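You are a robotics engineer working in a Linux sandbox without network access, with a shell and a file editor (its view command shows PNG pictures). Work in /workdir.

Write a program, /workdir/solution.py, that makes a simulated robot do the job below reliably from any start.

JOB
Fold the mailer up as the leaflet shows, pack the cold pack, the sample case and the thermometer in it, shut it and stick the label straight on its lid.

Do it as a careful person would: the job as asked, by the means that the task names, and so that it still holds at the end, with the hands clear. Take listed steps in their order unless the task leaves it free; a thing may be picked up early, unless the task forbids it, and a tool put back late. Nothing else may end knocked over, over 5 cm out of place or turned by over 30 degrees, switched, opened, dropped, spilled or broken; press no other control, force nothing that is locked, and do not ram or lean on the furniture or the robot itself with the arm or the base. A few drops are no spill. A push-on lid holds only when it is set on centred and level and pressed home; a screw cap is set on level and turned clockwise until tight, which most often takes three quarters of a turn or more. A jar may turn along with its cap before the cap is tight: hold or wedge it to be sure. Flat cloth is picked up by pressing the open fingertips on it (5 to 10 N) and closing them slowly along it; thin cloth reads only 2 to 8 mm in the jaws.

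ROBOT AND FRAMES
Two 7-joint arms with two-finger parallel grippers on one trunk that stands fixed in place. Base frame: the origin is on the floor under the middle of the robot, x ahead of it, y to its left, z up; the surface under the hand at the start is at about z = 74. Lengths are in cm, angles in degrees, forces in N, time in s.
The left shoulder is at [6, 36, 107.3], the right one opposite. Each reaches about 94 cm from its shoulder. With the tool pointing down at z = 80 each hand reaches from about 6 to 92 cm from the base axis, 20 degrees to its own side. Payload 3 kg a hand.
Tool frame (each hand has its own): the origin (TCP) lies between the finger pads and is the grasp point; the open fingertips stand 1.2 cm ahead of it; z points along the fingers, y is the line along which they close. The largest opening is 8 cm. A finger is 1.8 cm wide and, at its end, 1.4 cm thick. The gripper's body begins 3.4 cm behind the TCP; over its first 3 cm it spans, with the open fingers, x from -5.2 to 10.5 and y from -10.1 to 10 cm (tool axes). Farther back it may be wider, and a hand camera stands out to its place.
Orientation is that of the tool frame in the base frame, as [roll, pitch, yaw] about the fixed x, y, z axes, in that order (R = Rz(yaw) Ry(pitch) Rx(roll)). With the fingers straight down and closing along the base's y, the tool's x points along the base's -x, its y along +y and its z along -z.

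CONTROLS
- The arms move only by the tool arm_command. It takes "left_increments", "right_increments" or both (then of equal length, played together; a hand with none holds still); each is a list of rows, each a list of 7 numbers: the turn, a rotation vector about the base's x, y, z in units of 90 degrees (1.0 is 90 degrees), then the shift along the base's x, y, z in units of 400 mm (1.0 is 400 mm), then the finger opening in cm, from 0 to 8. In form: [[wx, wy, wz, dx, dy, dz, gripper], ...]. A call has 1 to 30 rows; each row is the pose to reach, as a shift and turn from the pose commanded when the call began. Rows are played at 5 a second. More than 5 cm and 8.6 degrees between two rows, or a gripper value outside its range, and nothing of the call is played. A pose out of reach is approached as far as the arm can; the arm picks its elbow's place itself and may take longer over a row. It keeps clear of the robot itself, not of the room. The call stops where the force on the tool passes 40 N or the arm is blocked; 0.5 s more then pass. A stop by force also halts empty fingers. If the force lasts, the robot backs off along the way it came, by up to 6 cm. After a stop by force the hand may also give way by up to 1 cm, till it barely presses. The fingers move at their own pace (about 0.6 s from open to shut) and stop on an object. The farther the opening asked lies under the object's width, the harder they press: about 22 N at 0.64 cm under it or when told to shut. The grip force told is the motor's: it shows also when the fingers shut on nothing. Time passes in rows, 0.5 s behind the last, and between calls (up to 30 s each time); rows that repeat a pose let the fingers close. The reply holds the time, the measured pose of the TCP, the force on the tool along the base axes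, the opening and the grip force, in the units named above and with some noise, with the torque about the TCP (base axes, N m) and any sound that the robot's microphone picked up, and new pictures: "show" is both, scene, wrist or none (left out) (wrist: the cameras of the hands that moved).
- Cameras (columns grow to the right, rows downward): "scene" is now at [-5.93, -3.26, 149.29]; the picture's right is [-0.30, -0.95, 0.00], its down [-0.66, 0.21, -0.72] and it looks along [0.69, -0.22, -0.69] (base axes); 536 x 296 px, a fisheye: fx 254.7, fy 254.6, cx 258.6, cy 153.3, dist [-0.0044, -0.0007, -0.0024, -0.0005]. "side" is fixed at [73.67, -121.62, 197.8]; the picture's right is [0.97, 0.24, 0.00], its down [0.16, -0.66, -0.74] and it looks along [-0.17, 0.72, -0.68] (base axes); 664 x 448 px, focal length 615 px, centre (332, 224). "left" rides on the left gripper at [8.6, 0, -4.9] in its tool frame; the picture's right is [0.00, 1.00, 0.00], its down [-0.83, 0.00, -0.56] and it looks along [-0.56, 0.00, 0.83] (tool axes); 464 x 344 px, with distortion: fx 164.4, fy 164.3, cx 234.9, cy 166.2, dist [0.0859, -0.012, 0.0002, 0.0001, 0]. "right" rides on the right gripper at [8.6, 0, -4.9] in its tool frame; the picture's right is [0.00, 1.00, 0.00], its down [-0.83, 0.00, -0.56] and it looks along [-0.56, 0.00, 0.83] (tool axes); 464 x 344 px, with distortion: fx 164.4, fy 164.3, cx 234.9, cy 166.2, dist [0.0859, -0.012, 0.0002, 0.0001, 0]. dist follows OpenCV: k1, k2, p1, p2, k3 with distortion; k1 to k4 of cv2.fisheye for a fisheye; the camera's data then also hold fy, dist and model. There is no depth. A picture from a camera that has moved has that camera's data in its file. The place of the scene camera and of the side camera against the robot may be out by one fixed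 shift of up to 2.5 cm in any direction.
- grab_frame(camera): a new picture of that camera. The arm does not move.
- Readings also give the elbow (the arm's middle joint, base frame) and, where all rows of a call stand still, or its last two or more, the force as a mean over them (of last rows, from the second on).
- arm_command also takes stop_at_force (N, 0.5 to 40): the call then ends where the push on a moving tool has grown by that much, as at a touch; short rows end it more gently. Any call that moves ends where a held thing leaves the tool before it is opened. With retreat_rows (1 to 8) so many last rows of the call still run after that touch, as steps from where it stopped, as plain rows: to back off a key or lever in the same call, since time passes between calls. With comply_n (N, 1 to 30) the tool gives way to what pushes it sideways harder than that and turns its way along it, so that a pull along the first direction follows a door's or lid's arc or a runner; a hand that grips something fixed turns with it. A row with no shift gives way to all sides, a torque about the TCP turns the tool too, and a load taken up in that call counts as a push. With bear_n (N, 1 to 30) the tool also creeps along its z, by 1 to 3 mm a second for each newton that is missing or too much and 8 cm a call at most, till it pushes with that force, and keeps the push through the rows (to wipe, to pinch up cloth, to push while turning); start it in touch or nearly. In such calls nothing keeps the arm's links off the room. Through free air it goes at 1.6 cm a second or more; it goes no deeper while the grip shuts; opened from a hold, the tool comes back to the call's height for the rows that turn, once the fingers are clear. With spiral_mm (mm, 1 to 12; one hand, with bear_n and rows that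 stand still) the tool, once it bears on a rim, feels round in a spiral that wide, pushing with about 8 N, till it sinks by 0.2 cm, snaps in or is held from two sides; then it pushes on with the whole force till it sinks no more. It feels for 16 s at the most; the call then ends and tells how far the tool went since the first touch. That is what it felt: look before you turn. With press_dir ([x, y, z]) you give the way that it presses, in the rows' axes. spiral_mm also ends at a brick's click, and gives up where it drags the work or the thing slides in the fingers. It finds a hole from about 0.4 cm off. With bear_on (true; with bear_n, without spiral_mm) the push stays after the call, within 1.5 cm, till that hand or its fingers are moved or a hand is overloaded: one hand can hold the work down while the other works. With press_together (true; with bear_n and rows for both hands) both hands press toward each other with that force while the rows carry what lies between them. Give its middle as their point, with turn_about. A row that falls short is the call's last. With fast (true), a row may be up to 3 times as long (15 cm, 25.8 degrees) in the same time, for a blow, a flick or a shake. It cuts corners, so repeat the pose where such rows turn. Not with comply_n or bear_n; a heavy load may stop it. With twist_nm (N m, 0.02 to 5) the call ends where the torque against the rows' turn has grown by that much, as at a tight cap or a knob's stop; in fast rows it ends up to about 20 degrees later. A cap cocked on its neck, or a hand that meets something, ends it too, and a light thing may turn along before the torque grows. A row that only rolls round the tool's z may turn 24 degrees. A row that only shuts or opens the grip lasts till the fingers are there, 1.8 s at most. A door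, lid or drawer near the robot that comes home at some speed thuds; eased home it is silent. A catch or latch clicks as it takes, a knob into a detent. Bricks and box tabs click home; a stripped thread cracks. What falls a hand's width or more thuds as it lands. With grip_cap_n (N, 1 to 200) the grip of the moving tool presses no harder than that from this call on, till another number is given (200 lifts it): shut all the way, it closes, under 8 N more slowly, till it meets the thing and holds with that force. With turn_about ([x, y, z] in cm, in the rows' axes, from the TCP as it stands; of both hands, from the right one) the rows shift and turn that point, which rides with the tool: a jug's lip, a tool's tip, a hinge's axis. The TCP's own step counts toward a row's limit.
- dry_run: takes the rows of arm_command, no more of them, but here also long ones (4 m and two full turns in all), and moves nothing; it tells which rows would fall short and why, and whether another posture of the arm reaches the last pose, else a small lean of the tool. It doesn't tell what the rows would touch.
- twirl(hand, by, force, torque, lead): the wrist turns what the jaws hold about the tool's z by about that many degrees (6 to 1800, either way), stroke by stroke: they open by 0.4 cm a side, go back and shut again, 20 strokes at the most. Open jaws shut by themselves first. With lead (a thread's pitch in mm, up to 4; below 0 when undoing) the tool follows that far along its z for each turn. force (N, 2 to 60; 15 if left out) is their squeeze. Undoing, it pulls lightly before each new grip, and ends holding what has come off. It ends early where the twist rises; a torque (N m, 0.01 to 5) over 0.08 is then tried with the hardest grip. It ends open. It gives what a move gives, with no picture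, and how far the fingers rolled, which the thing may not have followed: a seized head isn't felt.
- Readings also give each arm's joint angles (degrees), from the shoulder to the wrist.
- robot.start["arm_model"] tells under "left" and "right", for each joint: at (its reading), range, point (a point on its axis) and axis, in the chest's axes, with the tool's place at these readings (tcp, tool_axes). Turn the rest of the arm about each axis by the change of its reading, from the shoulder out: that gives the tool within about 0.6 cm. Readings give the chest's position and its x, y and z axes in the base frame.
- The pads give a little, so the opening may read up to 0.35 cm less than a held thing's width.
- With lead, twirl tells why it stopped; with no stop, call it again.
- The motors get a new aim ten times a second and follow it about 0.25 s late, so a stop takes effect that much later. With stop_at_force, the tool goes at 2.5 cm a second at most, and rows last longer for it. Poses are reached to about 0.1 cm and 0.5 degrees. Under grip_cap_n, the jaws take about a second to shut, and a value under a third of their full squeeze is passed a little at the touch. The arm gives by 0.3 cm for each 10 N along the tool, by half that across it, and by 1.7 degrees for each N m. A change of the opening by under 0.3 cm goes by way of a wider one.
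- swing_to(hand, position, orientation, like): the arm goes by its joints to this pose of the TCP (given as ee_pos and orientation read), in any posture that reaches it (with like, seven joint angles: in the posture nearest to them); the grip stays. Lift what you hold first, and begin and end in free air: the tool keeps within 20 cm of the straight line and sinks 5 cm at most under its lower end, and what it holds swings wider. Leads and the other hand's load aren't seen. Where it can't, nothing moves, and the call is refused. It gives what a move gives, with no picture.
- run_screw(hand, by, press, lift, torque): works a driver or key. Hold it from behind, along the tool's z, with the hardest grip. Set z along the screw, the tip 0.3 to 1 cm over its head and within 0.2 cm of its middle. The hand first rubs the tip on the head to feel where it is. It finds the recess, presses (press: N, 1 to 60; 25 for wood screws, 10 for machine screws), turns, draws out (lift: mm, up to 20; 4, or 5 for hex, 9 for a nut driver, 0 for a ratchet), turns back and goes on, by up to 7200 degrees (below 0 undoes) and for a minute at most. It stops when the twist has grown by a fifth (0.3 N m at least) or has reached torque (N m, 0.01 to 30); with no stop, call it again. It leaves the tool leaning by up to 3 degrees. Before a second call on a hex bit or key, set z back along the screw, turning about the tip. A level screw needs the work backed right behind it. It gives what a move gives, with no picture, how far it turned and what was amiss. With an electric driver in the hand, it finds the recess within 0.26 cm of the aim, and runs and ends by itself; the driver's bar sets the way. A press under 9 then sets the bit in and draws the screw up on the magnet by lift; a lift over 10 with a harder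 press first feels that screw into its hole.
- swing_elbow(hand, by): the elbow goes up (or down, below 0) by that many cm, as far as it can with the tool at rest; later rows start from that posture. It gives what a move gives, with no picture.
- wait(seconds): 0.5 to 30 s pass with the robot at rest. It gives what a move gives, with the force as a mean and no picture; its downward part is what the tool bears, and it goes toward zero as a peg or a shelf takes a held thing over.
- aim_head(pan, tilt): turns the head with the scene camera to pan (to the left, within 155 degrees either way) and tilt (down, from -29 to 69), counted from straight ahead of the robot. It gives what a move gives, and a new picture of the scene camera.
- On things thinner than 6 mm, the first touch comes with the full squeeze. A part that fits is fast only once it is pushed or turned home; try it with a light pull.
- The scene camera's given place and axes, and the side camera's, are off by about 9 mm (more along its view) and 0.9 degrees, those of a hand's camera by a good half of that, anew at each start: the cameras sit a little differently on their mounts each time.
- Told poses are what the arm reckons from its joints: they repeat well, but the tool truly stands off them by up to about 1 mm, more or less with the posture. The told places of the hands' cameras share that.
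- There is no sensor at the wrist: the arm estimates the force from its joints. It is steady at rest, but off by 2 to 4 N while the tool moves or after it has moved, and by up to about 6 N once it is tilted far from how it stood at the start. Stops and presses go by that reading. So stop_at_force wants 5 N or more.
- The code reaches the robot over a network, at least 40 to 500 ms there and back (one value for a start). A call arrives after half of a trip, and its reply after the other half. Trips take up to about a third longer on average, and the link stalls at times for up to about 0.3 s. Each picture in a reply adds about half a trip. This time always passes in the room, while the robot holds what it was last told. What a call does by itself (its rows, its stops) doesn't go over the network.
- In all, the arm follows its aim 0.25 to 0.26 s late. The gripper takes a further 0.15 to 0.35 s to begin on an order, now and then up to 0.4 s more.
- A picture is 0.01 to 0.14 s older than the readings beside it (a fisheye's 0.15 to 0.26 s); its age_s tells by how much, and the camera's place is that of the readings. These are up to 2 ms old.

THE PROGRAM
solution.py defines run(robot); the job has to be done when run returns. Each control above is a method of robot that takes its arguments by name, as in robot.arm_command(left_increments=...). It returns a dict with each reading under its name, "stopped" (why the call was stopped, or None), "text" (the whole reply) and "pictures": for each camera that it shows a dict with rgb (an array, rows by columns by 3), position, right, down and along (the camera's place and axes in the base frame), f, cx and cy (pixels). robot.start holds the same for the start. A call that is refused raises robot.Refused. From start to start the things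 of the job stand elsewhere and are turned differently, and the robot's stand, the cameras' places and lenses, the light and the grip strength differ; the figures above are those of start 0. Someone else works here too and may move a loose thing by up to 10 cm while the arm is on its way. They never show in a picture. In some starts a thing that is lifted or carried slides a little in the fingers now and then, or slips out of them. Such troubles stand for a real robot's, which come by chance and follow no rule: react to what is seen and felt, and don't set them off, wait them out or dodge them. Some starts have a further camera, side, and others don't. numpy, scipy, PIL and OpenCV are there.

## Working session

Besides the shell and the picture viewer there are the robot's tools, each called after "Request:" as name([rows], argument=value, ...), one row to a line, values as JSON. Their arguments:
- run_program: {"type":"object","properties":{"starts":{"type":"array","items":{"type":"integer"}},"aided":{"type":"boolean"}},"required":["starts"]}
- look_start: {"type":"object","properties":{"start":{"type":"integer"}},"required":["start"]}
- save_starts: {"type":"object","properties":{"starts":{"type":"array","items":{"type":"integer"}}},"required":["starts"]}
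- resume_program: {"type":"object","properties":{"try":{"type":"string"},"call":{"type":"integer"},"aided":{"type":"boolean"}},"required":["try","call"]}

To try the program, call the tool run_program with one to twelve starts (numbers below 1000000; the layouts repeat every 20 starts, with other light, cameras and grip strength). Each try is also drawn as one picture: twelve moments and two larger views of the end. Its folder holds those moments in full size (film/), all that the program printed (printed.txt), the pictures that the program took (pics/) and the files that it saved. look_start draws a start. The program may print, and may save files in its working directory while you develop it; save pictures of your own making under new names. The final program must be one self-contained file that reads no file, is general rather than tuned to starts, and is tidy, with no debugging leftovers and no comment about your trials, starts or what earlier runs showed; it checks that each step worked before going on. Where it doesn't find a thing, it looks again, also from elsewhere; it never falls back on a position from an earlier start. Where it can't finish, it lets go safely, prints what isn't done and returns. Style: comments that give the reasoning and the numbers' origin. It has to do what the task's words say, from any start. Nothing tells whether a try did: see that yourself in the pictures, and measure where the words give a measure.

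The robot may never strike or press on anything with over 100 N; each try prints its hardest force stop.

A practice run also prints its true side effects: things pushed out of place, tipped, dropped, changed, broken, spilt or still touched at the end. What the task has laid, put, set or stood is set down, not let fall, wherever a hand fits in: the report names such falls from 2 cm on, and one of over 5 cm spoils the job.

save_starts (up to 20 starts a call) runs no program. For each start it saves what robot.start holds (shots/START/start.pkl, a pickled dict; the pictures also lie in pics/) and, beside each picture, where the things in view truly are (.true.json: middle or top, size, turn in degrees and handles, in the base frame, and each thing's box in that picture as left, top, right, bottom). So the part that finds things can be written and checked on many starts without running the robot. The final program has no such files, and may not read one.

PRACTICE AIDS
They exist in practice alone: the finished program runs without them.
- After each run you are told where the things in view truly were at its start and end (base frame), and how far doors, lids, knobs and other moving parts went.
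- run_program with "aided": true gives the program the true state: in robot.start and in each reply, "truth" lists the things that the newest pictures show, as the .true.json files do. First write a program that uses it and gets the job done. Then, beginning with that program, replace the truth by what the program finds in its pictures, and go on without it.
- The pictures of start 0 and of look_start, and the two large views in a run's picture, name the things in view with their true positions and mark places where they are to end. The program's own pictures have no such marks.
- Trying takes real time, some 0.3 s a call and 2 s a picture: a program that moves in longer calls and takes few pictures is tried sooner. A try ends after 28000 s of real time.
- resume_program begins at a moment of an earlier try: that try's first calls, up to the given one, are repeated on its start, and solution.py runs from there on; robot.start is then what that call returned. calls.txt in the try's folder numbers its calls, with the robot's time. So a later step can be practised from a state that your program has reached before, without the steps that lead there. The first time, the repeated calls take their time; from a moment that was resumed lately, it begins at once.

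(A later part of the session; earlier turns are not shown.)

```bash
cd /workdir; wc src/*.py; cat src/p3_rig.py
```

```text
     1    180   1435 src/am.py
   103    431   6072 src/dbg.py
   116    514   3598 src/p0_geo.py
    81    542   3645 src/p1_model.py
   197   1211   9954 src/p2_vision.py
   359   2206  18397 src/p3_rig.py
   238   1612  12770 src/p4_scene.py
   120   1120   6650 src/p5_poses.py
   356   2145  18308 src/p6_fold.py
   368   2039  18506 src/p7_pack.py
    62    231   2571 src/p8_run.py
    10     48    661 src/x.py
    35     97   1817 src/x1.py
  2046  12376 104384 total

# ---------------------------------------------------------------------------------------- arms

EASY, HARD = 5, 80   # marks on the scale of Arm.strain
NECK = (-6, 0)        # where the robot's head stands, between the elbows


def cut_up(ways, step=4.0, turn=8.0):
    """Cuts the hands' ways into rows of at most `step` cm and `turn` degrees, kept in time."""
    count = max(map(len, ways.values()))
    ways = {hand: way + way[-1:] * (count - len(way)) for hand, way in ways.items()}
    rows = []
    for i in range(count - 1):
        legs = {h: (way[i], way[i + 1], turn_between(way[i].R, way[i + 1].R)) for h, way in ways.items()}
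        parts = int(np.ceil(max(max(np.linalg.norm(b.tip - a.tip) / step, np.linalg.norm(w) / turn, 1)
                                for a, b, w in legs.values())))
        for k in np.arange(1, parts + 1) / parts:
            rows.append({h: Pose(a.tip + k * (b.tip - a.tip),
                                 Rotation.from_rotvec(k * w, degrees=True).as_matrix() @ a.R, b.grip)
                         for h, (a, b, w) in legs.items()})
    return rows


class Arm:
    """One arm's kinematics, to foresee where the robot is going to put its joints and its elbow."""

    def __init__(self, hand, start):
        self.hand, self.model = hand, start['arm_model'][hand]
        self.chest = np.array(start['chest position'])
        self.shoulder = self.chest + self.model['point'][0]
        self.low, self.high = np.transpose(self.model['range'])

    def forward(self, joints):
        """The fingertips' place, the tool axes, a point on each joint, and the Jacobian."""
        model, R, shift, points, pivots = self.model, np.eye(3), self.chest, [], []
        for point, axis, angle in zip(np.array(model['point']), model['axis'], joints - model['at']):
            points.append(R @ point + shift)
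            pivots.append(R @ axis)
            R = R @ rot(axis, angle)
            shift = points[-1] - R @ point
        R, tcp = R @ np.transpose(model['tool_axes']), R @ model['tcp'] + shift
        tip = tcp + TIP * R[:, 2]
        return tip, R, np.array(points), np.c_[np.radians(np.cross(pivots, tip - points)), pivots].T

    def line(self, joints):
        """The middles of balls, 11 cm wide, that fill the shoulder (2), elbow, forearm (5) and wrist."""
        tip, R, points, jacobian = self.forward(joints)
        pivots = SIGN[self.hand] * jacobian[3:].T   # the left arm is the right one's mirror image
        forearm = np.array([(-32, 0), (-24, 1), (-16, 5), (-8, 7), (0, 7.5), (0, 0)]) @ pivots[4:6]
        return np.vstack([points[0] + np.outer([-6, 6], pivots[1]), points[3], points[4] + forearm,
                          tip - np.outer([25, 19, 13], R[:, 2])])

    def solve(self, joints, pose):
        """Joint angles for a pose, or None. Like the robot, it changes them as little as it can."""
        for _ in range(40):
            tip, R, _, jacobian = self.forward(joints)
            error = np.r_[pose.tip - tip, turn_between(R, pose.R)]
            if abs(error).max() < 0.05:
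                return joints
            change = np.linalg.pinv(jacobian) @ error
            joints = joints + change / max(1, abs(change).max() / 15)
        return None

    def elbow_way(self, joints, sign, count):
        """A chain of postures, 10 degrees apart, that leave the hand where it is."""
        pose, way = Pose(*self.forward(joints)[:2], 0), None
        for _ in range(count):
            free = np.linalg.svd(self.forward(joints)[3])[2][-1]
            way = free * (sign if way is None else np.sign(free @ way))
            joints = self.solve(joints + 10 * way, pose)
            if joints is None:
                return
            yield joints

    def postures(self, pose):
        """Joint angles for a pose, all round the elbow's circle; some are past the joints' ends."""
        middle = (self.low + self.high) / 2
        for forearm, wrist in ((0, 55), (150, -10)):   # close to the shoulder, the wrist has to flip over
            first = self.solve(np.array([20, 10, 0, 125, forearm, wrist, -45.]), pose)
            if first is not None:
                for joints in (first, *self.elbow_way(first, 1, 25), *self.elbow_way(first, -1, 25)):
                    yield wrap(joints - middle) + middle

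    def strain(self, joints, other):
        """How awkward a posture is, beside the other arm's line. From HARD on it is not to be had."""
        line, play = self.line(joints), np.minimum(joints - self.low, self.high - joints)
        # Each margin is 0 at its limit and 1 where it begins to matter. The room's wall stands
        # 17.5 cm beside the left shoulder, and an elbow bulges by 11.
        margins = np.r_[(play - 1) / 6, (abs(self.shoulder[1]) + 6.5 - abs(line[2, 1])) / 5,
                        np.hypot(*line[2, :2] - NECK) / 12 - 1, (cdist(line, other).min() - 11) / 4,
                        (cdist(line[:2], line[4:]).min() - 12) / 4]
        twist = (joints[2] / 25) ** 2 + (joints[4] / 30) ** 2   # of the upper arm and of the forearm
        return HARD * np.sum(np.maximum(0, 1 - margins) ** 2) + twist

    def relief(self, joints, other, worth):
        """The postures that lead to a nearby easier one, if that takes off enough strain."""
        strain = self.strain(joints, other)
        options = [(strain - worth, [])]
        for sign in (1, -1) if strain > worth else ():
            chain = []
            for posture in self.elbow_way(joints, sign, 12):
                chain, there = chain + [posture], self.strain(posture, other)
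                if there > strain + 3:
                    break
                options.append((there + 0.4 * len(chain), chain))
        return min(options, key=lambda option: option[0])[1]

    def follow(self, joints, pose, other):
        """The posture for a next pose (or None), and whether the robot would find it by itself.

        Near a singular posture its joints race, and may end up with the wrist flipped over.
        """
        own_choice = self.solve(joints, pose)
        if own_choice is None or abs(own_choice - joints).max() < 25:
            return own_choice, True
        return min([own_choice, *self.postures(pose)],
                   key=lambda near: np.linalg.norm(near - joints) + self.strain(near, other)), False

    def forecast(self, joints, poses, other):
        """The worst strain on a way, with the elbow swung as the need arises."""
        worst = 0
        for pose in poses:
            before, (joints, _) = joints, self.follow(joints, pose, other)
            if joints is None or abs(joints - before).max() > 60 or worst > 2 * HARD:
                return np.inf
            joints = [joints, *self.relief(joints, other, EASY)][-1]
            worst = max(worst, self.strain(joints, other))
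        return worst


class Rig:
    """Moves the hands to absolute poses; the robot itself only takes steps from its last aim."""

    def __init__(self, robot):
        self.robot = robot
        self.reading = robot.start
        self.arms = {hand: Arm(hand, robot.start) for hand in HANDS}
        self.mount = {hand: np.zeros(6) for hand in HANDS}   # each camera's error, once measured
        self.cast = {hand: np.zeros(3) for hand in HANDS}    # the table top's tints in each camera
        self.aim = {hand: self.pose(hand) for hand in HANDS}
        self.clicks = 0

    def pose(self, hand):
        R = Rotation.from_euler('xyz', self.reading[hand + '_orientation'], degrees=True).as_matrix()
        return Pose(self.reading[hand + '_ee_pos'] + TIP * R[:, 2], R, self.opening(hand))

    def opening(self, hand):
        return self.reading[hand + '_opening']

    def force(self, hand):
        return np.array(self.reading[hand + '_contact_force'])

    def joints(self, hand):
        return np.array(self.reading[hand + '_joint angles'])

    def line(self, hand):
        return self.arms[hand].line(self.joints(hand))

    def shape(self):
        """Blocks round both hands and forearms, which hide things from the cameras."""
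        blocks, ball = [], 7.5 * np.r_[np.eye(3), -np.eye(3)]
        for hand in HANDS:
            pose, line = self.pose(hand), self.line(hand)
            blocks += [pose.tip + block @ pose.R.T for block in hand_shape(pose.grip)]
            blocks += [np.r_[a + ball, b + ball] for a, b in zip(line[2:], line[3:-1])]
        return blocks

    def posture(self, hand, pose, *then):
        """The easiest joint angles for a pose and a way on from there (or None), and their strain."""
        arm, other = self.arms[hand], self.line(OTHER[hand])
        way = [row[hand] for row in cut_up({hand: [pose, *then]})]
        kinds = []
        for joints in sorted(arm.postures(pose), key=lambda joints: arm.strain(joints, other)):
            if len(kinds) < 1 + 3 * bool(then) and all(np.linalg.norm(joints - kind) > 80 for kind in kinds):
                kinds.append(joints)
        return min(((joints, arm.forecast(joints, [pose] + way, other) + k) for k, joints in enumerate(kinds)),
                   key=lambda option: option[1], default=(None, np.inf))

    def sync(self, hand):
        self.aim[hand] = self.pose(hand)._replace(grip=self.aim[hand].grip)

    def play(self, rows, **options):
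        """One call of the robot. Returns why it stopped, if it did."""
        for hand in rows[0]:
            start = self.aim[hand]
            options[hand + '_increments'] = [
                [*turn_between(start.R, p.R) / 90,
                 *(p.tip - start.tip - TIP * (p.R - start.R)[:, 2]) / 40, float(np.clip(p.grip, 0, 8))]
                for p in (row[hand] for row in rows)]
        self.reading = self.robot.arm_command(**options)
        self.aim.update(rows[-1])
        self.clicks += self.reading['text'].count('click')
        if self.reading['stopped']:
            for hand in HANDS:   # a stop makes both arms aim where they stand
                self.sync(hand)
        return self.reading['stopped']

    def easy_rows(self, rows, worth):
        """Swings the elbows, if the first row needs that; tells how many rows then go without it.

        Left to itself, a wrist that is pushed toward its shoulder swivels round like a castor,
        into the other arm's way, and an elbow wanders out to the wall.
        """
        joints = {hand: self.joints(hand) for hand in HANDS}
        for count, row in enumerate(rows):
            for hand, arm in sorted(self.arms.items(), key=lambda entry: entry[0] not in row):
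                other = self.arms[OTHER[hand]].line(joints[OTHER[hand]])
                before = joints[hand]
                if hand in row:
                    joints[hand], smooth = arm.follow(before, row[hand], other)
                    if joints[hand] is None or abs(joints[hand] - before).max() > 60:
                        raise OutOfReach('a pose is out of reach')
                    if not smooth:
                        if count:
                            return count
                        self.go_by_joints(hand, row[hand], joints[hand])
                for joints[hand] in arm.relief(joints[hand], other, worth):
                    if count:
                        return count
                    self.go_by_joints(hand, self.aim[hand], joints[hand])
                if arm.strain(joints[hand], other) > max(1.5 * HARD, arm.strain(before, other) + 1):
                    raise OutOfReach('the arm cannot go that way')
        return len(rows)

    def together(self, ways, step=4.0, turn=8.0, rest=0):
        """Moves hands through lists of poses, then lets them rest for some rows."""
        rows = cut_up({hand: [self.aim[hand], *way] for hand, way in ways.items()}, step, turn)
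        rows += rows[-1:] * rest
        aims, restarts = dict(self.aim), 0
        while rows:
            call = rows[:self.easy_rows(rows[:30], EASY if step > 0.7 else 4 * EASY)]   # fine work is left in peace
            stopped = self.play(call)
            # Card that turns between the fingers reads as a lost load, and card that slips under
            # a resting hand as a knock. Go on from there, and give that hand its push back.
            harmless = stopped and ('left the tool' in stopped or 'force' in stopped and
                                    any(f'({hand} hand)' in stopped for hand in HANDS if hand not in ways))
            if harmless and restarts < 4:
                restarts += 1
                rows = [{**aims, **row} for row in rows[np.argmin([self.distance(row) for row in call]):]]
                continue
            if stopped:
                raise Failed('the arm stopped: ' + stopped)
            if 'out of reach' in self.reading['text']:
                short = self.distance(call[-1])
                for hand in ways:
                    if f'{hand} hand out of reach' in self.reading['text']:
                        self.sync(hand)
                if short > 1:
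                    raise OutOfReach('a pose is out of reach')
            rows = rows[len(call):]

    def distance(self, row):
        """How far the hands are from a row; 5 degrees count as 1 cm."""
        return max(np.linalg.norm(p.tip - self.pose(h).tip)
                   + np.linalg.norm(turn_between(p.R, self.pose(h).R)) / 5 for h, p in row.items())

    def move(self, hand, *poses, **pace):
        self.together({hand: list(poses)}, **pace)

    def shift(self, hand, by, **pace):
        self.move(hand, self.aim[hand]._replace(tip=self.aim[hand].tip + by), **pace)

    def travel(self, hand, pose):
        """Goes through free air: straight if that is easy, or if there is no room to swing."""
        height = min(self.aim[hand].tip[2], pose.tip[2]) - TABLE_Z   # a swing may dip by up to 5 cm
        way = [row[hand] for row in cut_up({hand: [self.aim[hand], pose]})]
        strain = self.arms[hand].forecast(self.joints(hand), way, self.line(OTHER[hand]))
        if height > 8.5 and strain > (HARD / 3 if height > 11 else HARD):
            self.swing(hand, pose)
        self.move(hand, pose)

    def rise(self, hand, height):
        for stop in (min(12, height), height):
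            aim = self.aim[hand]
            if aim.tip[2] < TABLE_Z + stop - 0.1:
                self.travel(hand, aim._replace(tip=np.r_[aim.tip[:2], TABLE_Z + stop]))

    def draw_back(self, hand, by):
        self.shift(hand, -by * self.aim[hand].R[:, 2])

    def grip(self, hand, opening):
        self.move(hand, self.aim[hand]._replace(grip=opening), rest=3)
        return self.opening(hand)

    def touch(self, hand, depth, force=5):
        """Lowers the hand till it feels a force; returns the fingertips' height, or None."""
        down = raised(self.aim[hand], -depth)
        rows = cut_up({hand: [self.aim[hand], down]}, 0.08)   # a stop comes 0.25 s late: 1 mm at this pace
        for i in range(0, len(rows), 30):
            if self.play(rows[i:i + 30], stop_at_force=force):
                return self.pose(hand).tip[2] - TABLE_Z
        return None

    def trim(self, hand, pose):
        """Moves to a pose and takes out the millimetre by which the arm may miss it."""
        self.move(hand, pose, step=0.15)
        for _ in range(2):
            error = pose.tip - self.pose(hand).tip
            if abs(error[2]) > 0.025 or np.linalg.norm(error) > 0.07:
                self.shift(hand, error, step=0.15)

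    def press(self, hand, pose, force):
        """Sets the fingers down on card that lies about 0.4 cm under a pose, and pushes on it."""
        self.move(hand, raised(pose, 6), pose)
        free = self.force(hand)
        if self.touch(hand, 1.5) is None:
            raise Failed('the fingers met nothing')
        for share in (0.5, 0.9, 1):   # arm and card give 0.45 cm for 10 N; any side push is let out
            self.shift(hand, 0.045 * (self.force(hand) - free - share * force * Z), step=0.15)

    def swing(self, hand, pose, *then):
        """Goes through free air by the joints, into the easiest posture for what is to follow."""
        joints, strain = self.posture(hand, pose, *then)
        if strain > 2 * HARD:
            raise OutOfReach('a pose is out of reach')
        if not self.go_by_joints(hand, pose, joints):
            self.move(hand, pose._replace(grip=self.aim[hand].grip))

    def go_by_joints(self, hand, pose, joints):
        """Tells whether the robot has found a way into that posture."""
        try:
            self.reading = self.robot.swing_to(
                hand=hand, position=(pose.tip - TIP * pose.R[:, 2]).tolist(), like=joints.tolist(),
                orientation=Rotation.from_matrix(pose.R).as_euler('xyz', degrees=True).tolist())
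        except self.robot.Refused:
            return False
        self.aim[hand] = pose._replace(grip=self.aim[hand].grip)
        if self.reading['stopped']:
            self.sync(hand)
            raise Failed('the arm stopped: ' + self.reading['stopped'])
        return True

    def home(self, hand):
        """Parks a hand on its own side, above the raised lid's height, with its elbow up."""
        aim, side = self.aim[hand], -SIGN[hand]
        self.travel(hand, aim._replace(tip=BASE.point([50, side * min(side * aim.tip[1] + 8, 31), 28])))
        self.swing(hand, BASE.pose([47, 31 * side, 28], axes(180), aim.grip))

    def look(self, hand):
        self.reading = {**self.reading, **self.robot.grab_frame(camera=hand)}
        return View(self.reading['pictures'][hand], hand, self)

    def look_at(self, hand, target, azimuth, pitch, distance):
        """Takes a picture of a point. The camera looks straight down at a pitch of 34 degrees."""
        R = axes(azimuth, azimuth + 180, pitch)
        camera = target - distance * R @ CAMERA_ALONG
        tip = camera - R @ (CAMERA_AT - TIP * Z)
        # With the wrist under 38 cm from the shoulder, the elbow would swing back toward the wall.
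        ahead, aside, _ = tip - 22 * R[:, 2] - self.arms[hand].shoulder
        tip[0] += max(0, np.sqrt(max(0, 38 ** 2 - aside ** 2)) - ahead)
        pose = Pose(tip, R, 8)   # open fingers hide least
        if np.linalg.norm(turn_between(self.aim[hand].R, R)) > 75 or abs(self.joints(hand)[2]) > 15:
            self.swing(hand, pose)
        if self.distance({hand: pose}) > 1:
            self.travel(hand, pose)
        if self.opening(hand) < 7.5:
            self.grip(hand, 8)
        return self.look(hand)
```

```bash
cd /workdir; cat src/p5_poses.py src/p6_fold.py
```

```text
# ------------------------------------------------------------------ where the hands meet the card
# Fingertips and card grip each other too well to slide, so each pose follows one spot of a panel
# round its crease. The hands' turns and leans keep their wide bodies off the lid and each other.

def front_pose(box, u, angle, grip=0, height=3.55):
    """Pinching the front wall; near an end the hand leans outward, to make room for the other one."""
    return box.pose([u, -HALF_DEPTH - height * cosd(angle), CARD / 2 + height * sind(angle)],
                    rot(X, 90 - angle) @ mirrored('right' if u > 0 else 'left', 0, 0, 1.5 * abs(u) - 2.5), grip)


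def side_pose(box, hand, grip=0, back=0):
    """Pinching a locked side wall, ahead of where the lid's wing comes down."""
    R = axes(-90, -90, 10)
    return box.pose([9.97 * SIGN[hand], -3.6, 4.4] - back * R[:, 2], R, grip)


# (wall, is it upright): the opening, then rows of the ear's angle and the hand's axes there.
# Opened wide, one finger pushes while the hand's body stays away from the lid.
EAR_HANDS = {
    ('front', False): (0, [(0, -20, -27, 27), (40, -20, -17, 24), (90, -20, 0, 16), (130, -20, 0, 12)]),
    ('back', False): (8, [(0, -47, -33, 30), (40, -66, -32, 27), (90, -100, -22, 22), (130, -102, -50, 13),
                          (170, -102, -70, 15)]),
    ('front', True): (8, [(40, -70, -10, 14), (90, -75, 0, 12), (130, -85, 20, 10), (170, -85, 50, 12)]),
    ('back', True): (8, [(40, -56, -38, 24), (90, -68, -50, 26), (130, -80, -68, 25), (170, -102, -78, 24)])}


def ear_pose(box, hand, wall, slope, angle, gap=0, out=0, up=0):
    """A finger behind an ear, 4.6 cm from its crease, on a wall that stands at this slope."""
    s, end, upright = SIGN[hand], 1 if wall == 'back' else -1, slope > 80
    grip, table = EAR_HANDS[wall, upright]
    angles, *columns = zip(*table)
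    R = mirrored(hand, *(np.interp(angle, angles, column) for column in columns))
    height = 3.55
    if wall == 'back' and not upright:   # that wall leans far back, and gives way to the push
        slope -= np.interp(angle, [110, 170], [0, 9])
        height = np.interp(angle, [0, 40, 90], [4.7, 3.9, 3.5])
    inward = np.array([0, -end * sind(slope), cosd(slope)])
    normal, along = inward * cosd(angle) - s * X * sind(angle), s * X * cosd(angle) + inward * sind(angle)
    half = FINGER / 2 if grip else FINGER
    stand_off = (slab(rect(-HALF_WIDTH, HALF_WIDTH, -half, half), -1.7) @ R.T @ normal).max()
    crease = [(10 + out) * s, end * (HALF_DEPTH + height * cosd(slope)), CARD / 2 + up + height * sind(slope)]
    finger = crease + 4.6 * along - (stand_off + CARD / 2 + gap) * normal
    return box.pose(finger - s * (grip / 2 + FINGER - half) * R[:, 1], R, grip)


def both_ears_pose(box, hand, slope, up=0):
    """A fingertip on the cut corner of each of two ears that are folded in by 68 degrees."""
    inward, height = 4.75 * sind(68), 5.25
    return box.pose([SIGN[hand] * (10 + 4.75 * cosd(68)), height * cosd(slope) + inward * (1 - sind(slope)),
                     CARD / 2 + height * sind(slope) + inward * cosd(slope) + up],
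                    mirrored(hand, -14, 0, 30), 1.2)


def flap_point(outer, inner, along):
    """(u, z) on the outside of a side's inner wall, with its two walls at these slopes."""
    crease = [10.3, CARD / 2] + 6.33 * unit(outer) + 0.67 * unit((outer + inner) / 2)
    return crease + along * unit(inner) + CARD / 2 * unit(inner - 90)


def scoop_pose(box, hand, outer, inner, out=0, up=0, v=-4.5, overlap=1.7):
    """The end of a side flap lying on the pad of the lower finger of a leaning, open hand."""
    lean = 35
    u, z = flap_point(outer, inner, 6.3) - overlap * unit(max(inner, 90 - lean)) - 4 * unit(-lean)
    return box.pose([(u + out) * SIGN[hand], v, z + up], mirrored(hand, -90, 0, lean), 8)


def roll_pose(box, hand, outer, inner, lean, along, out=0, up=0):
    """One finger rolls the inner wall over; from half way on the other one backs the outer wall."""
    over = flap_point(outer, inner, along - FINGER)
    grip = 4 if inner < 160 else (10.45 - over[0]) / cosd(lean)
    if inner < 90 - lean:      # the flap's end lies on the finger's back
        pad = flap_point(outer, inner, 6.2) - (6.2 - along) * unit(90 - lean) + FINGER * unit(-lean)
    elif inner < 180 - lean:   # the tip's outer edge pushes
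        pad = flap_point(outer, inner, along) + FINGER * unit(-lean)
    else:                      # its inner edge pushes
        pad = over
    u, z = pad + grip / 2 * unit(-lean)
    return box.pose([(u + out) * SIGN[hand], 0, z + up], mirrored(hand, -90, 0, lean), grip)


# The slopes of the outer and inner wall, the hand's lean and the fingertip's place on the wall.
ROLL = [(45, 65, 30, 4.8), (55, 90, 35, 4.4), (75, 120, 35, 4.4), (88, 145, 35, 4.4), (90, 165, 35, 4.4),
        (90, 180, 35, 4.4), (90, 200, 28, 4.4), (90, 215, 12, 5), (90, 225, 4, 5.5), (90, 238, 0, 5.7)]


def lid_edge_pose(box, hand, u, v, grip):
    """A nearly level hand astride the side of the open lid; v counts from the lid's plane."""
    return box.hinged(HALF_DEPTH, -2).pose([u * SIGN[hand], HALF_DEPTH + v, 13.25],
                                           mirrored(hand, 180, 0, 76), grip)


def wing_pose(box, hand, angle, gap=0, out=0):
    """The front finger pushes a wing round; past 90 degrees the other one backs the lid."""
    lever = 4.5 if angle <= 90 else 3.1
    u, v = [9.37, 0] + lever * unit(-angle) + CARD / 2 * unit(90 - angle)
    pad = v + gap + FINGER * (angle <= 90) - np.interp(angle, [0, 15, 90], [0, 1.1, 0])
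    grip = 4 if angle <= 90 else 0.5 - pad
    return lid_edge_pose(box, hand, u + out, pad + grip / 2, grip)


def tuck_point(lid, tuck, along, off=0):
    """(v, z) on the tuck, with the lid open by one angle and the tuck folded by the other."""
    return [6.62, 6.45] + LID * unit(180 - lid) + along * unit(180 - lid + tuck) + off * unit(90 - lid + tuck)


def tuck_pinch_pose(box, lid, tuck, grip=0, along=1.7):
    return box.pose([5, *tuck_point(lid, tuck, along)], rot(X, 90 - lid + tuck) @ axes(0), grip)


def tuck_push_pose(box, lid, tuck, gap=0):
    """The back of the left hand's finger on the tuck: first on its edge, then on its face."""
    slope = lid - tuck
    forward, outward = np.interp(slope, [-80, -20], [14, 0]), np.interp(slope, [-45, -10], [20, 0])
    if slope > 0:
        v, z = tuck_point(lid, tuck, TUCK, CARD / 2) + [0.45, gap]
    else:
        v, z = tuck_point(lid, tuck, 4, CARD / 2 + gap) - FINGER * unit(forward)
    return box.pose([0, v, z + HALF_WIDTH * sind(outward)], rot(X, forward) @ axes(180, 180, outward))


# ------------------------------------------------------------------------------------- folding
# Measured on the card: a crease bent to some angle springs back to 0.58 * (angle - 14), so each
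# panel is bent well past where it has to stay. The mailer weighs 2 N and a crease takes about
# 5 N, so one hand always holds the mailer while the other one folds.

FRONT_PEAK = 122   # bent farther, the pinching hand's body would meet the floor


class Folder(Scene):
    """Turns the flat blank into an open box."""

    def __init__(self, rig):
        super().__init__(rig)
        self.holder = None   # the hand that pinches the mailer
        self.held_at = None  # u of that pinch on the front wall

    def watch(self, hand, *unsure):
        """Looks at the mailer from above that hand's side; if that is no good, from elsewhere."""
        s, held = SIGN[hand], self.box
        for azimuth, pitch, distance in ((115, -15, 36), (100, -5, 42), (140, -5, 42)):
            view = self.rig.look_at(hand, self.box.point([0, 2, 4]) - 3 * s * Y, -s * azimuth, pitch, distance)
            if self.see_box(view, *unsure):
                break
        else:
            raise Failed('the mailer is not clearly in sight')
        if self.holder:   # a pinch places it more exactly than a picture does
            if apart(held, self.box) > 1.2:
                raise Failed('the mailer has slipped in the fingers')
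            self.box = held

    def check(self, hand, **least):
        """Makes sure that creases have kept at least these angles."""
        least = {name.replace('_', ' '): angle for name, angle in least.items()}
        self.watch(hand, *least)
        for name, angle in least.items():
            if self.folds[name] < angle:
                raise Failed(f'the {name} panel stands at {self.folds[name]:.0f} degrees only')

    def approach(self, hand, hover):
        """Brings a hand to hover(box); the other camera checks that the mailer is still there."""
        self.watch(OTHER[hand])
        for _ in range(3):
            box = self.box
            self.rig.travel(hand, hover(box))
            self.watch(OTHER[hand])
            if apart(box, self.box) < 1.5:
                return self.box
        raise Failed('the mailer does not lie still')

    def pinch(self, hand, pose, thickness):
        self.rig.grip(hand, 0)
        self.rig.move(hand, pose, step=0.3)
        if abs(self.rig.opening(hand) - thickness) > 0.15:
            raise Failed(f'the fingers hold {self.rig.opening(hand)} cm, not the wall')
        self.let_go()
        self.holder = hand

    def take_front(self, hand, u):
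        """Pinches the front wall, taking over from the other hand if that one holds it."""
        if self.holder == hand:
            if self.held_at == u:
                return
            self.let_go()
        rig = self.rig

        def at(*args):
            return front_pose(self.box, u, *args)
        rig.swing(hand, at(82 if self.folds['back'] > 30 else 95, 0, 16))
        if not self.holder:
            self.approach(hand, lambda box: front_pose(box, u, 80, 8, 10))
        if abs(u) < 5:   # in the wall's middle, this hand is near the one that has watched it
            rig.home(OTHER[hand])
        rest = self.folds['front']
        angle = rest if self.holder else np.clip(rest + 5, 68, 90)
        slant = 2.7 * sind(angle - rest)   # 2.7 cm of the wall lie aslant in the jaws
        astride = Pose(at(rest).tip - slant / 2 * self.box.R[:, 1], at(angle).R, 4 + slant)
        rig.move(hand, astride._replace(tip=astride.tip - 5 * astride.R[:, 2]), astride)
        rig.grip(hand, max(slant, 1))
        if rest < 58 and self.folds['back'] < 30:
            # A wall that leans so far is caught too high up. It is creased till it rests at about
            # the jaws' own slope, and then they slide down it.
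            rig.move(hand, at(angle, 0, 4.2), step=0.3, rest=2)
            rig.move(hand, *[at(a, 0, 4.2) for a in (85, 105, FRONT_PEAK, 105, 85, angle)], turn=4)
            rig.grip(hand, 0.9)
            rig.move(hand, at(angle, 0.9, 3.4), step=0.2)
        self.pinch(hand, at(angle), CARD)
        self.held_at, self.folds['front'] = u, angle

    def let_go(self):
        if self.holder:
            hand, self.holder = self.holder, None
            self.rig.grip(hand, 4)
            self.rig.draw_back(hand, 6)
            self.rig.rise(hand, 16)
            if self.folds['left inner'] < 80 and self.folds['back'] < 80:   # nothing holds that wall up
                self.folds['front'] = 62

    def tilt_front(self, angle):
        self.rig.move(self.holder, front_pose(self.box, self.held_at, angle, 0, 3.5), turn=4)
        self.folds['front'] = angle

    def carry(self, places):
        """Slides the pinched mailer along some places, with the pinched end just off the table."""
        if not places:
            return
        grasp = self.rig.aim[self.holder]
        tip, R = self.box.local(grasp.tip), self.box.R.T @ grasp.R
        frames = [self.box] + [Frame(*place) for place in places]
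        self.rig.home(OTHER[self.holder])
        self.box = frames[-1]
        self.rig.move(self.holder, *[frame.pose(tip + 0.45 * Z, R) for frame in frames],
                      self.box.pose(tip, R), step=0.8, turn=2.5)

    def hold_for(self, hand, step, from_middle=7):
        """Has a hand hold the mailer by its front wall where there is room for a step."""
        self.take_front(hand, SIGN[hand] * from_middle)
        places = self.way(self.box.place(), step)
        if places:   # an upright hand has the wider range
            self.tilt_front(max(82, self.folds['front']))
            self.carry(places)
        self.watch(OTHER[hand])

    def drag_blank(self):
        """Draws the flat blank along under a fingertip till there is room before its front wall."""
        for _ in range(6):
            if self.crowding(self.box.place(), ROOM['front wall']) < 1:
                return
            R = axes(180, -90, 15)
            box = self.approach('right', lambda box: Pose(box.point([0, 5, 5]), R, 0))
            stroke = 2 * (self.roomy(box.place(), ROOM['front wall'], 12) - box.place())   # half is slip
            stroke *= min(1, 8 / (np.linalg.norm(stroke) + 0.01))
            self.rig.press('right', Pose(box.point([0, 5, 1.1]) - stroke / 4, R, 0), 3)
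            self.rig.shift('right', stroke, step=0.3)
            self.rig.rise('right', 12)
            self.box = Frame(*box.place() + stroke / 2)
            self.watch('left')
        raise Failed('there is no room before the front wall')

    def lift_front_wall(self):
        """The back of a finger, just clear of the table, pushes on the wall's edge and rubs it up."""
        rig = self.rig
        if self.folds['front'] > 28:
            return self.check('left', front=28)
        self.drag_blank()
        lifter = 'left' if self.box.R[1, 1] < -0.7 else 'right'
        side = 'right' if self.box.R[1, 0] * SIGN[lifter] < 0 else 'left'   # its camera points outward
        s, R = SIGN[side], rot(X, -3) @ mirrored(side, 0)   # the finger's pushing edge is its lowest
        rig.swing(lifter, self.box.pose([8 * s, -13, 16], R))
        box = self.approach(lifter, lambda box: box.pose([2.4 * s, -14, 6], R))

        def finger(v, z):   # as it rises, it leans away from the other hand
            return box.pose([2.4 * s, v - FINGER, z], rot(Y, s * np.interp(z, [1, 5], [0, 6])) @ R)

        def stroke(first, last, z, push):
            """Rubs the wall up from one angle to another; tells whether the finger met it at all."""
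            rig.trim(lifter, finger(-13.2, z))
            free = rig.force(lifter)
            for v in np.arange(-12.5, -10.6, 0.15):
                rig.move(lifter, finger(v, z), step=0.1)
                felt = (free - rig.force(lifter)) @ box.R[:, 1]
                if felt > push:
                    break
            if felt > 3.5:
                # The mailer creeps 1.5 mm under the first push, and the finger has to keep up.
                arc = [finger(v + 6.15 * (cosd(first) - cosd(a)) + np.interp(a, [0, 12], [0, 0.15]) * (first == 0),
                              z + 6.1 * (sind(a) - sind(first))) for a in np.linspace(first, last, 12)]
                rig.move(lifter, *arc[1:], step=0.3)
                rig.move(lifter, *arc[-2:1:-2])
            rig.move(lifter, finger(-13.4, z + 0.5))
            return felt > 3.5
        # The edge is 3 mm high, so the table's height is felt: beside the wall, or else on the floor.
        on_table = finger(-13.2, 0).tip[0] > self.edge + 1
        if not on_table:
            rig.move(lifter, finger(-3.2, 6))
        rig.move(lifter, finger(-13.2, 0.6) if on_table else finger(-3.2, 0.9))
        ground = rig.touch(lifter, 1.2)
        if ground is None:
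            raise Failed('the fingers did not meet the table')
        if not on_table:
            rig.move(lifter, finger(-3.2, 4), finger(-13.2, 4))
        rig.move(lifter, finger(-13.2, ground + 0.3))
        leaning = rot(X, -13) @ mirrored(side, 180, 180, 28)
        rig.swing(OTHER[lifter], box.pose([-12 * s, 3, 16], leaning))
        rig.press(OTHER[lifter], box.pose([-2.6 * s, 1.5, low_corner(leaning) + 0.7], leaning), 20)
        # At first the finger has only the edge's 3 mm to hold on to. A short stroke leaves the
        # wall at 12 degrees, so that the finger reaches under the edge for the long one.
        for _ in range(6):
            stroke(0, 40, ground + 0.02 - CARD * (not on_table), 8.5)
            if stroke(12, 88, 0.65, 6):
                break
        rig.rise(lifter, 10)
        rig.rise(OTHER[lifter], 14)
        self.folds['front'] = 40
        rig.home(OTHER[lifter])
        self.check(OTHER[lifter], front=28)
        rig.home(lifter)

    def fold_back_wall(self):
        """With the lid held down, the floor is swung up and over by its front wall, and back."""
        rig = self.rig
        askew = facing(self.box.yaw) - WORK_PLACE[2]
        if abs(askew) > 40:   # the hand that the wall faces turns it, as far as its wrist allows
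            hand = 'left' if askew < 0 else 'right'
            self.take_front(hand, -2 * SIGN[hand])
            self.tilt_front(85)
            self.carry([p for p in self.way(self.box.place(), 'back wall') if abs(p[2] - WORK_PLACE[2]) > 31])
            self.let_go()
            rig.home(hand)
        self.hold_for('right', 'back wall', 0.5)
        box, leaning = self.box, rot(X, -10) @ axes(180, 180, 25)

        def stand(*angles):
            return [front_pose(box.hinged(HALF_DEPTH, -a, CARD / 2), self.held_at,
                               np.interp(a, [0, 30, 80, 137], [82, 60, 10, -22])) for a in np.linspace(*angles)]
        rig.press('left', box.pose([-6.5, 18.5, low_corner(leaning) + 0.7], leaning), 11)
        rig.move('right', *stand(0, 102, 21))   # past upright, the floor's foot no longer slides away
        rig.move('left', box.pose([-7.5, 19.5, 4], leaning), box.pose([-28, 21, 15], axes(180, 180, 10)))
        rig.move('right', *stand(102, 138, 8))
        rig.move('right', *stand(138, 0, 26))
        rig.move('left', box.pose([-26, 0, 20], axes(180, 180, 10)))
        self.folds.update(back=60, front=82)
        self.check('left', back=48)
        self.carry(self.way(self.box.place(), 'left flap'))
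        for angle in (100, FRONT_PEAK, 100, 75):   # the front wall was bent back on the way: crease it again
            self.tilt_front(angle)

    def fold_ears(self, hand, peak_angle, upright=False):
        """Bends both ears of one side in; 130 degrees leave them at 68, and 170 at 88."""
        self.tilt_front(90 if upright else 75)
        caught = False
        for wall in ('front', 'back'):
            name, slope = f'{hand} {wall} ear', 88 if upright else min(self.folds[wall], 75)

            def at(*args):
                return ear_pose(self.box, hand, wall, slope, *args)
            if upright:
                way_in = [at(55, 0.5, 6, 9), at(55, 0.5, 4, 4), at(55, 0.5)]
            elif wall == 'back':   # from the side, under the leaning lid
                way_in = [at(0, 1, 7, 11), at(0, 1.3, 5, 5), at(0, 1.3, 2.5, 0.6), at(0, 1.3, 0, 0.4)]
            else:
                way_in = [at(0, 1, 0, 11), at(0, 1)]
            end = 75 if upright else 60
            push = [at(angle) for angle in np.linspace(55 * upright, peak_angle, 18)]
            way_out = [*map(at, np.linspace(peak_angle - 10, end, 7)), at(end, 0, 3, 2), at(end, 0, 7, 8)]
            self.rig.move(hand, *way_in)
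            free = self.rig.force(hand)
            self.rig.move(hand, *push, step=1)
            caught |= np.linalg.norm((self.rig.force(hand) - free)[:2]) > 7   # an ear takes 2 N
            self.rig.move(hand, *way_out)
            self.folds[name] = 0.58 * (peak_angle - 14)
        self.rig.travel(hand, self.box.pose([24 * SIGN[hand], -2, 18], mirrored(hand, -40), 8))
        if caught:
            raise Failed('the hand has caught on the card')
        self.check(hand, **{f'{hand}_{wall}_ear': self.folds[name] - 12 for wall in ('front', 'back')})

    def scoop_flap(self, hand, front):
        """The holder tips the mailer back, a finger gets under the side flap and creases it up."""
        rig, box, holder = self.rig, self.box, self.holder

        def tipped(*angles):
            return [front_pose(box.hinged(HALF_DEPTH, -a), self.held_at, front, 0, 3.6 if a else 3.5) for a in angles]

        def at(*args, **kwargs):
            return scoop_pose(box, hand, *args, **kwargs)
        self.tilt_front(front)
        rig.move(hand, at(0, 0, 2.6, 14))
        rig.move(holder, *tipped(7, 14, 21))
        rig.move(hand, at(0, 0, 2.6, 6, -3.8), at(0, 0, 1, 3.3, -3.8), at(0, 0, -0.1, 3.3, -3.8), step=1.5)
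        rig.together({holder: tipped(14, 7, 0), hand: [at(13, 17, v=-4.2), at(13, 20), at(13, 24)]}, step=0.7)
        rig.move(hand, *[at(*slopes, overlap=2.2) for slopes in
                         ((25, 45), (40, 65), (55, 85), (72, 108), (86, 125))], step=1)
        rig.move(hand, at(60, 90), at(45, 60), at(35, 40), at(35, 40, 3), at(35, 40, 3, 7))
        self.folds.update({f'{hand} outer': 35, f'{hand} top': 5})
        self.check(hand, **{f'{hand}_outer': 24})

    def roll_flap(self, hand):
        """Rolls the inner wall over the ears and pinches both walls till its tabs click home."""
        rig, box, s = self.rig, self.box, SIGN[hand]
        rig.move(hand, roll_pose(box, hand, 40, 45, 25, 4.8, 3, 7), roll_pose(box, hand, 40, 45, 25, 4.8, 2))
        rig.move(hand, *[roll_pose(box, hand, *stage) for stage in ROLL[:4]], step=0.6, turn=3)
        if not self.holder:   # pushed past upright, the end walls would get under the side's top
            rig.shift(OTHER[hand], 0.45 * Z, step=0.15)
        rig.move(hand, *[roll_pose(box, hand, *stage) for stage in ROLL[4:]], step=0.6, turn=3)
        z = box.local(rig.pose(hand).tip)[2]
        both_tabs = rig.clicks + 2
        rig.move(hand, box.pose([9.3 * s, 0, z], axes(-90), 2.3), rest=3)
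        if not self.holder:   # the ears are caught now
            rig.draw_back(OTHER[hand], 12)
        rig.move(hand, box.pose([9.5 * s, 0, z], axes(-90)), rest=3)

        def rock(*leans):
            for lean in leans:
                if rig.clicks < both_tabs:
                    rig.move(hand, box.pose([(10.45 - rig.opening(hand) / 2) * s, 0, z + 0.1],
                                            mirrored(hand, -90, 0, lean)), turn=1, rest=1)
        rock(4, 8, 4, 0)   # leaning outward, the jaws lift the tabs over the floor
        if rig.opening(hand) > 1.1:   # two walls and an ear are 0.9 cm
            rock(6, 12, 6, 0)
        rock(-3, -6)       # leaning inward, they start the tabs in their slots
        for height, grip in itertools.product((1.6, 1.45, 1.3, 1.2), (1.3, 0)):
            if rig.clicks < both_tabs:   # the hand's body meets the wall's top at 2.2 and presses them home
                with suppress(Failed):   # a knock is no reason to let the wall spring open
                    rig.grip(hand, grip)
                    rig.move(hand, box.pose([9.95 * s, 0, height], axes(-90), grip), step=0.2, turn=2)
        rig.grip(hand, 3)
        rig.rise(hand, 12)
        if rig.clicks < both_tabs:
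            self.folds.update({f'{hand} top': 46, f'{hand} inner': 60})
            raise Failed(f'the tabs of the {hand} wall have not clicked')
        self.folds.update({f'{hand} outer': 90, f'{hand} top': 83, f'{hand} inner': 97, 'back': 87,
                           'front': 86, f'{hand} front ear': 90, f'{hand} back ear': 90})

    def fold_left_ears(self):
        self.hold_for('right', 'left flap')
        self.fold_ears('left', 170)

    def raise_left_flap(self):
        self.hold_for('right', 'left flap')
        self.scoop_flap('left', 80)

    def bend_right_ears(self):
        """Only part of the way in, where a push on their corners stands both walls up."""
        self.hold_for('left', 'right ears')
        self.fold_ears('right', 130)

    def lock_left_side(self):
        """The flap only goes over the ears with both walls upright: the right hand keeps them so."""
        self.hold_for('left', 'left roll')
        self.tilt_front(90)
        rig, box, slope = self.rig, self.box, self.folds['back']
        rig.move('right', *[both_ears_pose(box, 'right', slope, up) for up in (9, 0.8)], rest=2)
        rig.move('right', *[both_ears_pose(box, 'right', a, -0.1) for a in (slope, 70, 78, 84, 89)], step=0.25)
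        rig.move('right', both_ears_pose(box, 'right', 90, -0.5), step=0.1)
        self.folds['back'] = 90
        self.let_go()
        self.check('left', back=80, front=78, left_outer=28)
        self.roll_flap('left')
        self.check('left', left_outer=80, back=78)

    def fold_right_ears(self):
        self.hold_for('left', 'right flap')
        self.fold_ears('right', 171, upright=True)

    def raise_right_flap(self):
        self.hold_for('left', 'right flap')
        self.scoop_flap('right', 90)

    def lock_right_side(self):
        self.hold_for('left', 'right flap')
        self.tilt_front(88)
        self.roll_flap('right')
        self.carry(self.way(self.box.place(), 'box'))
        self.let_go()
        self.check('right', right_outer=80)
```

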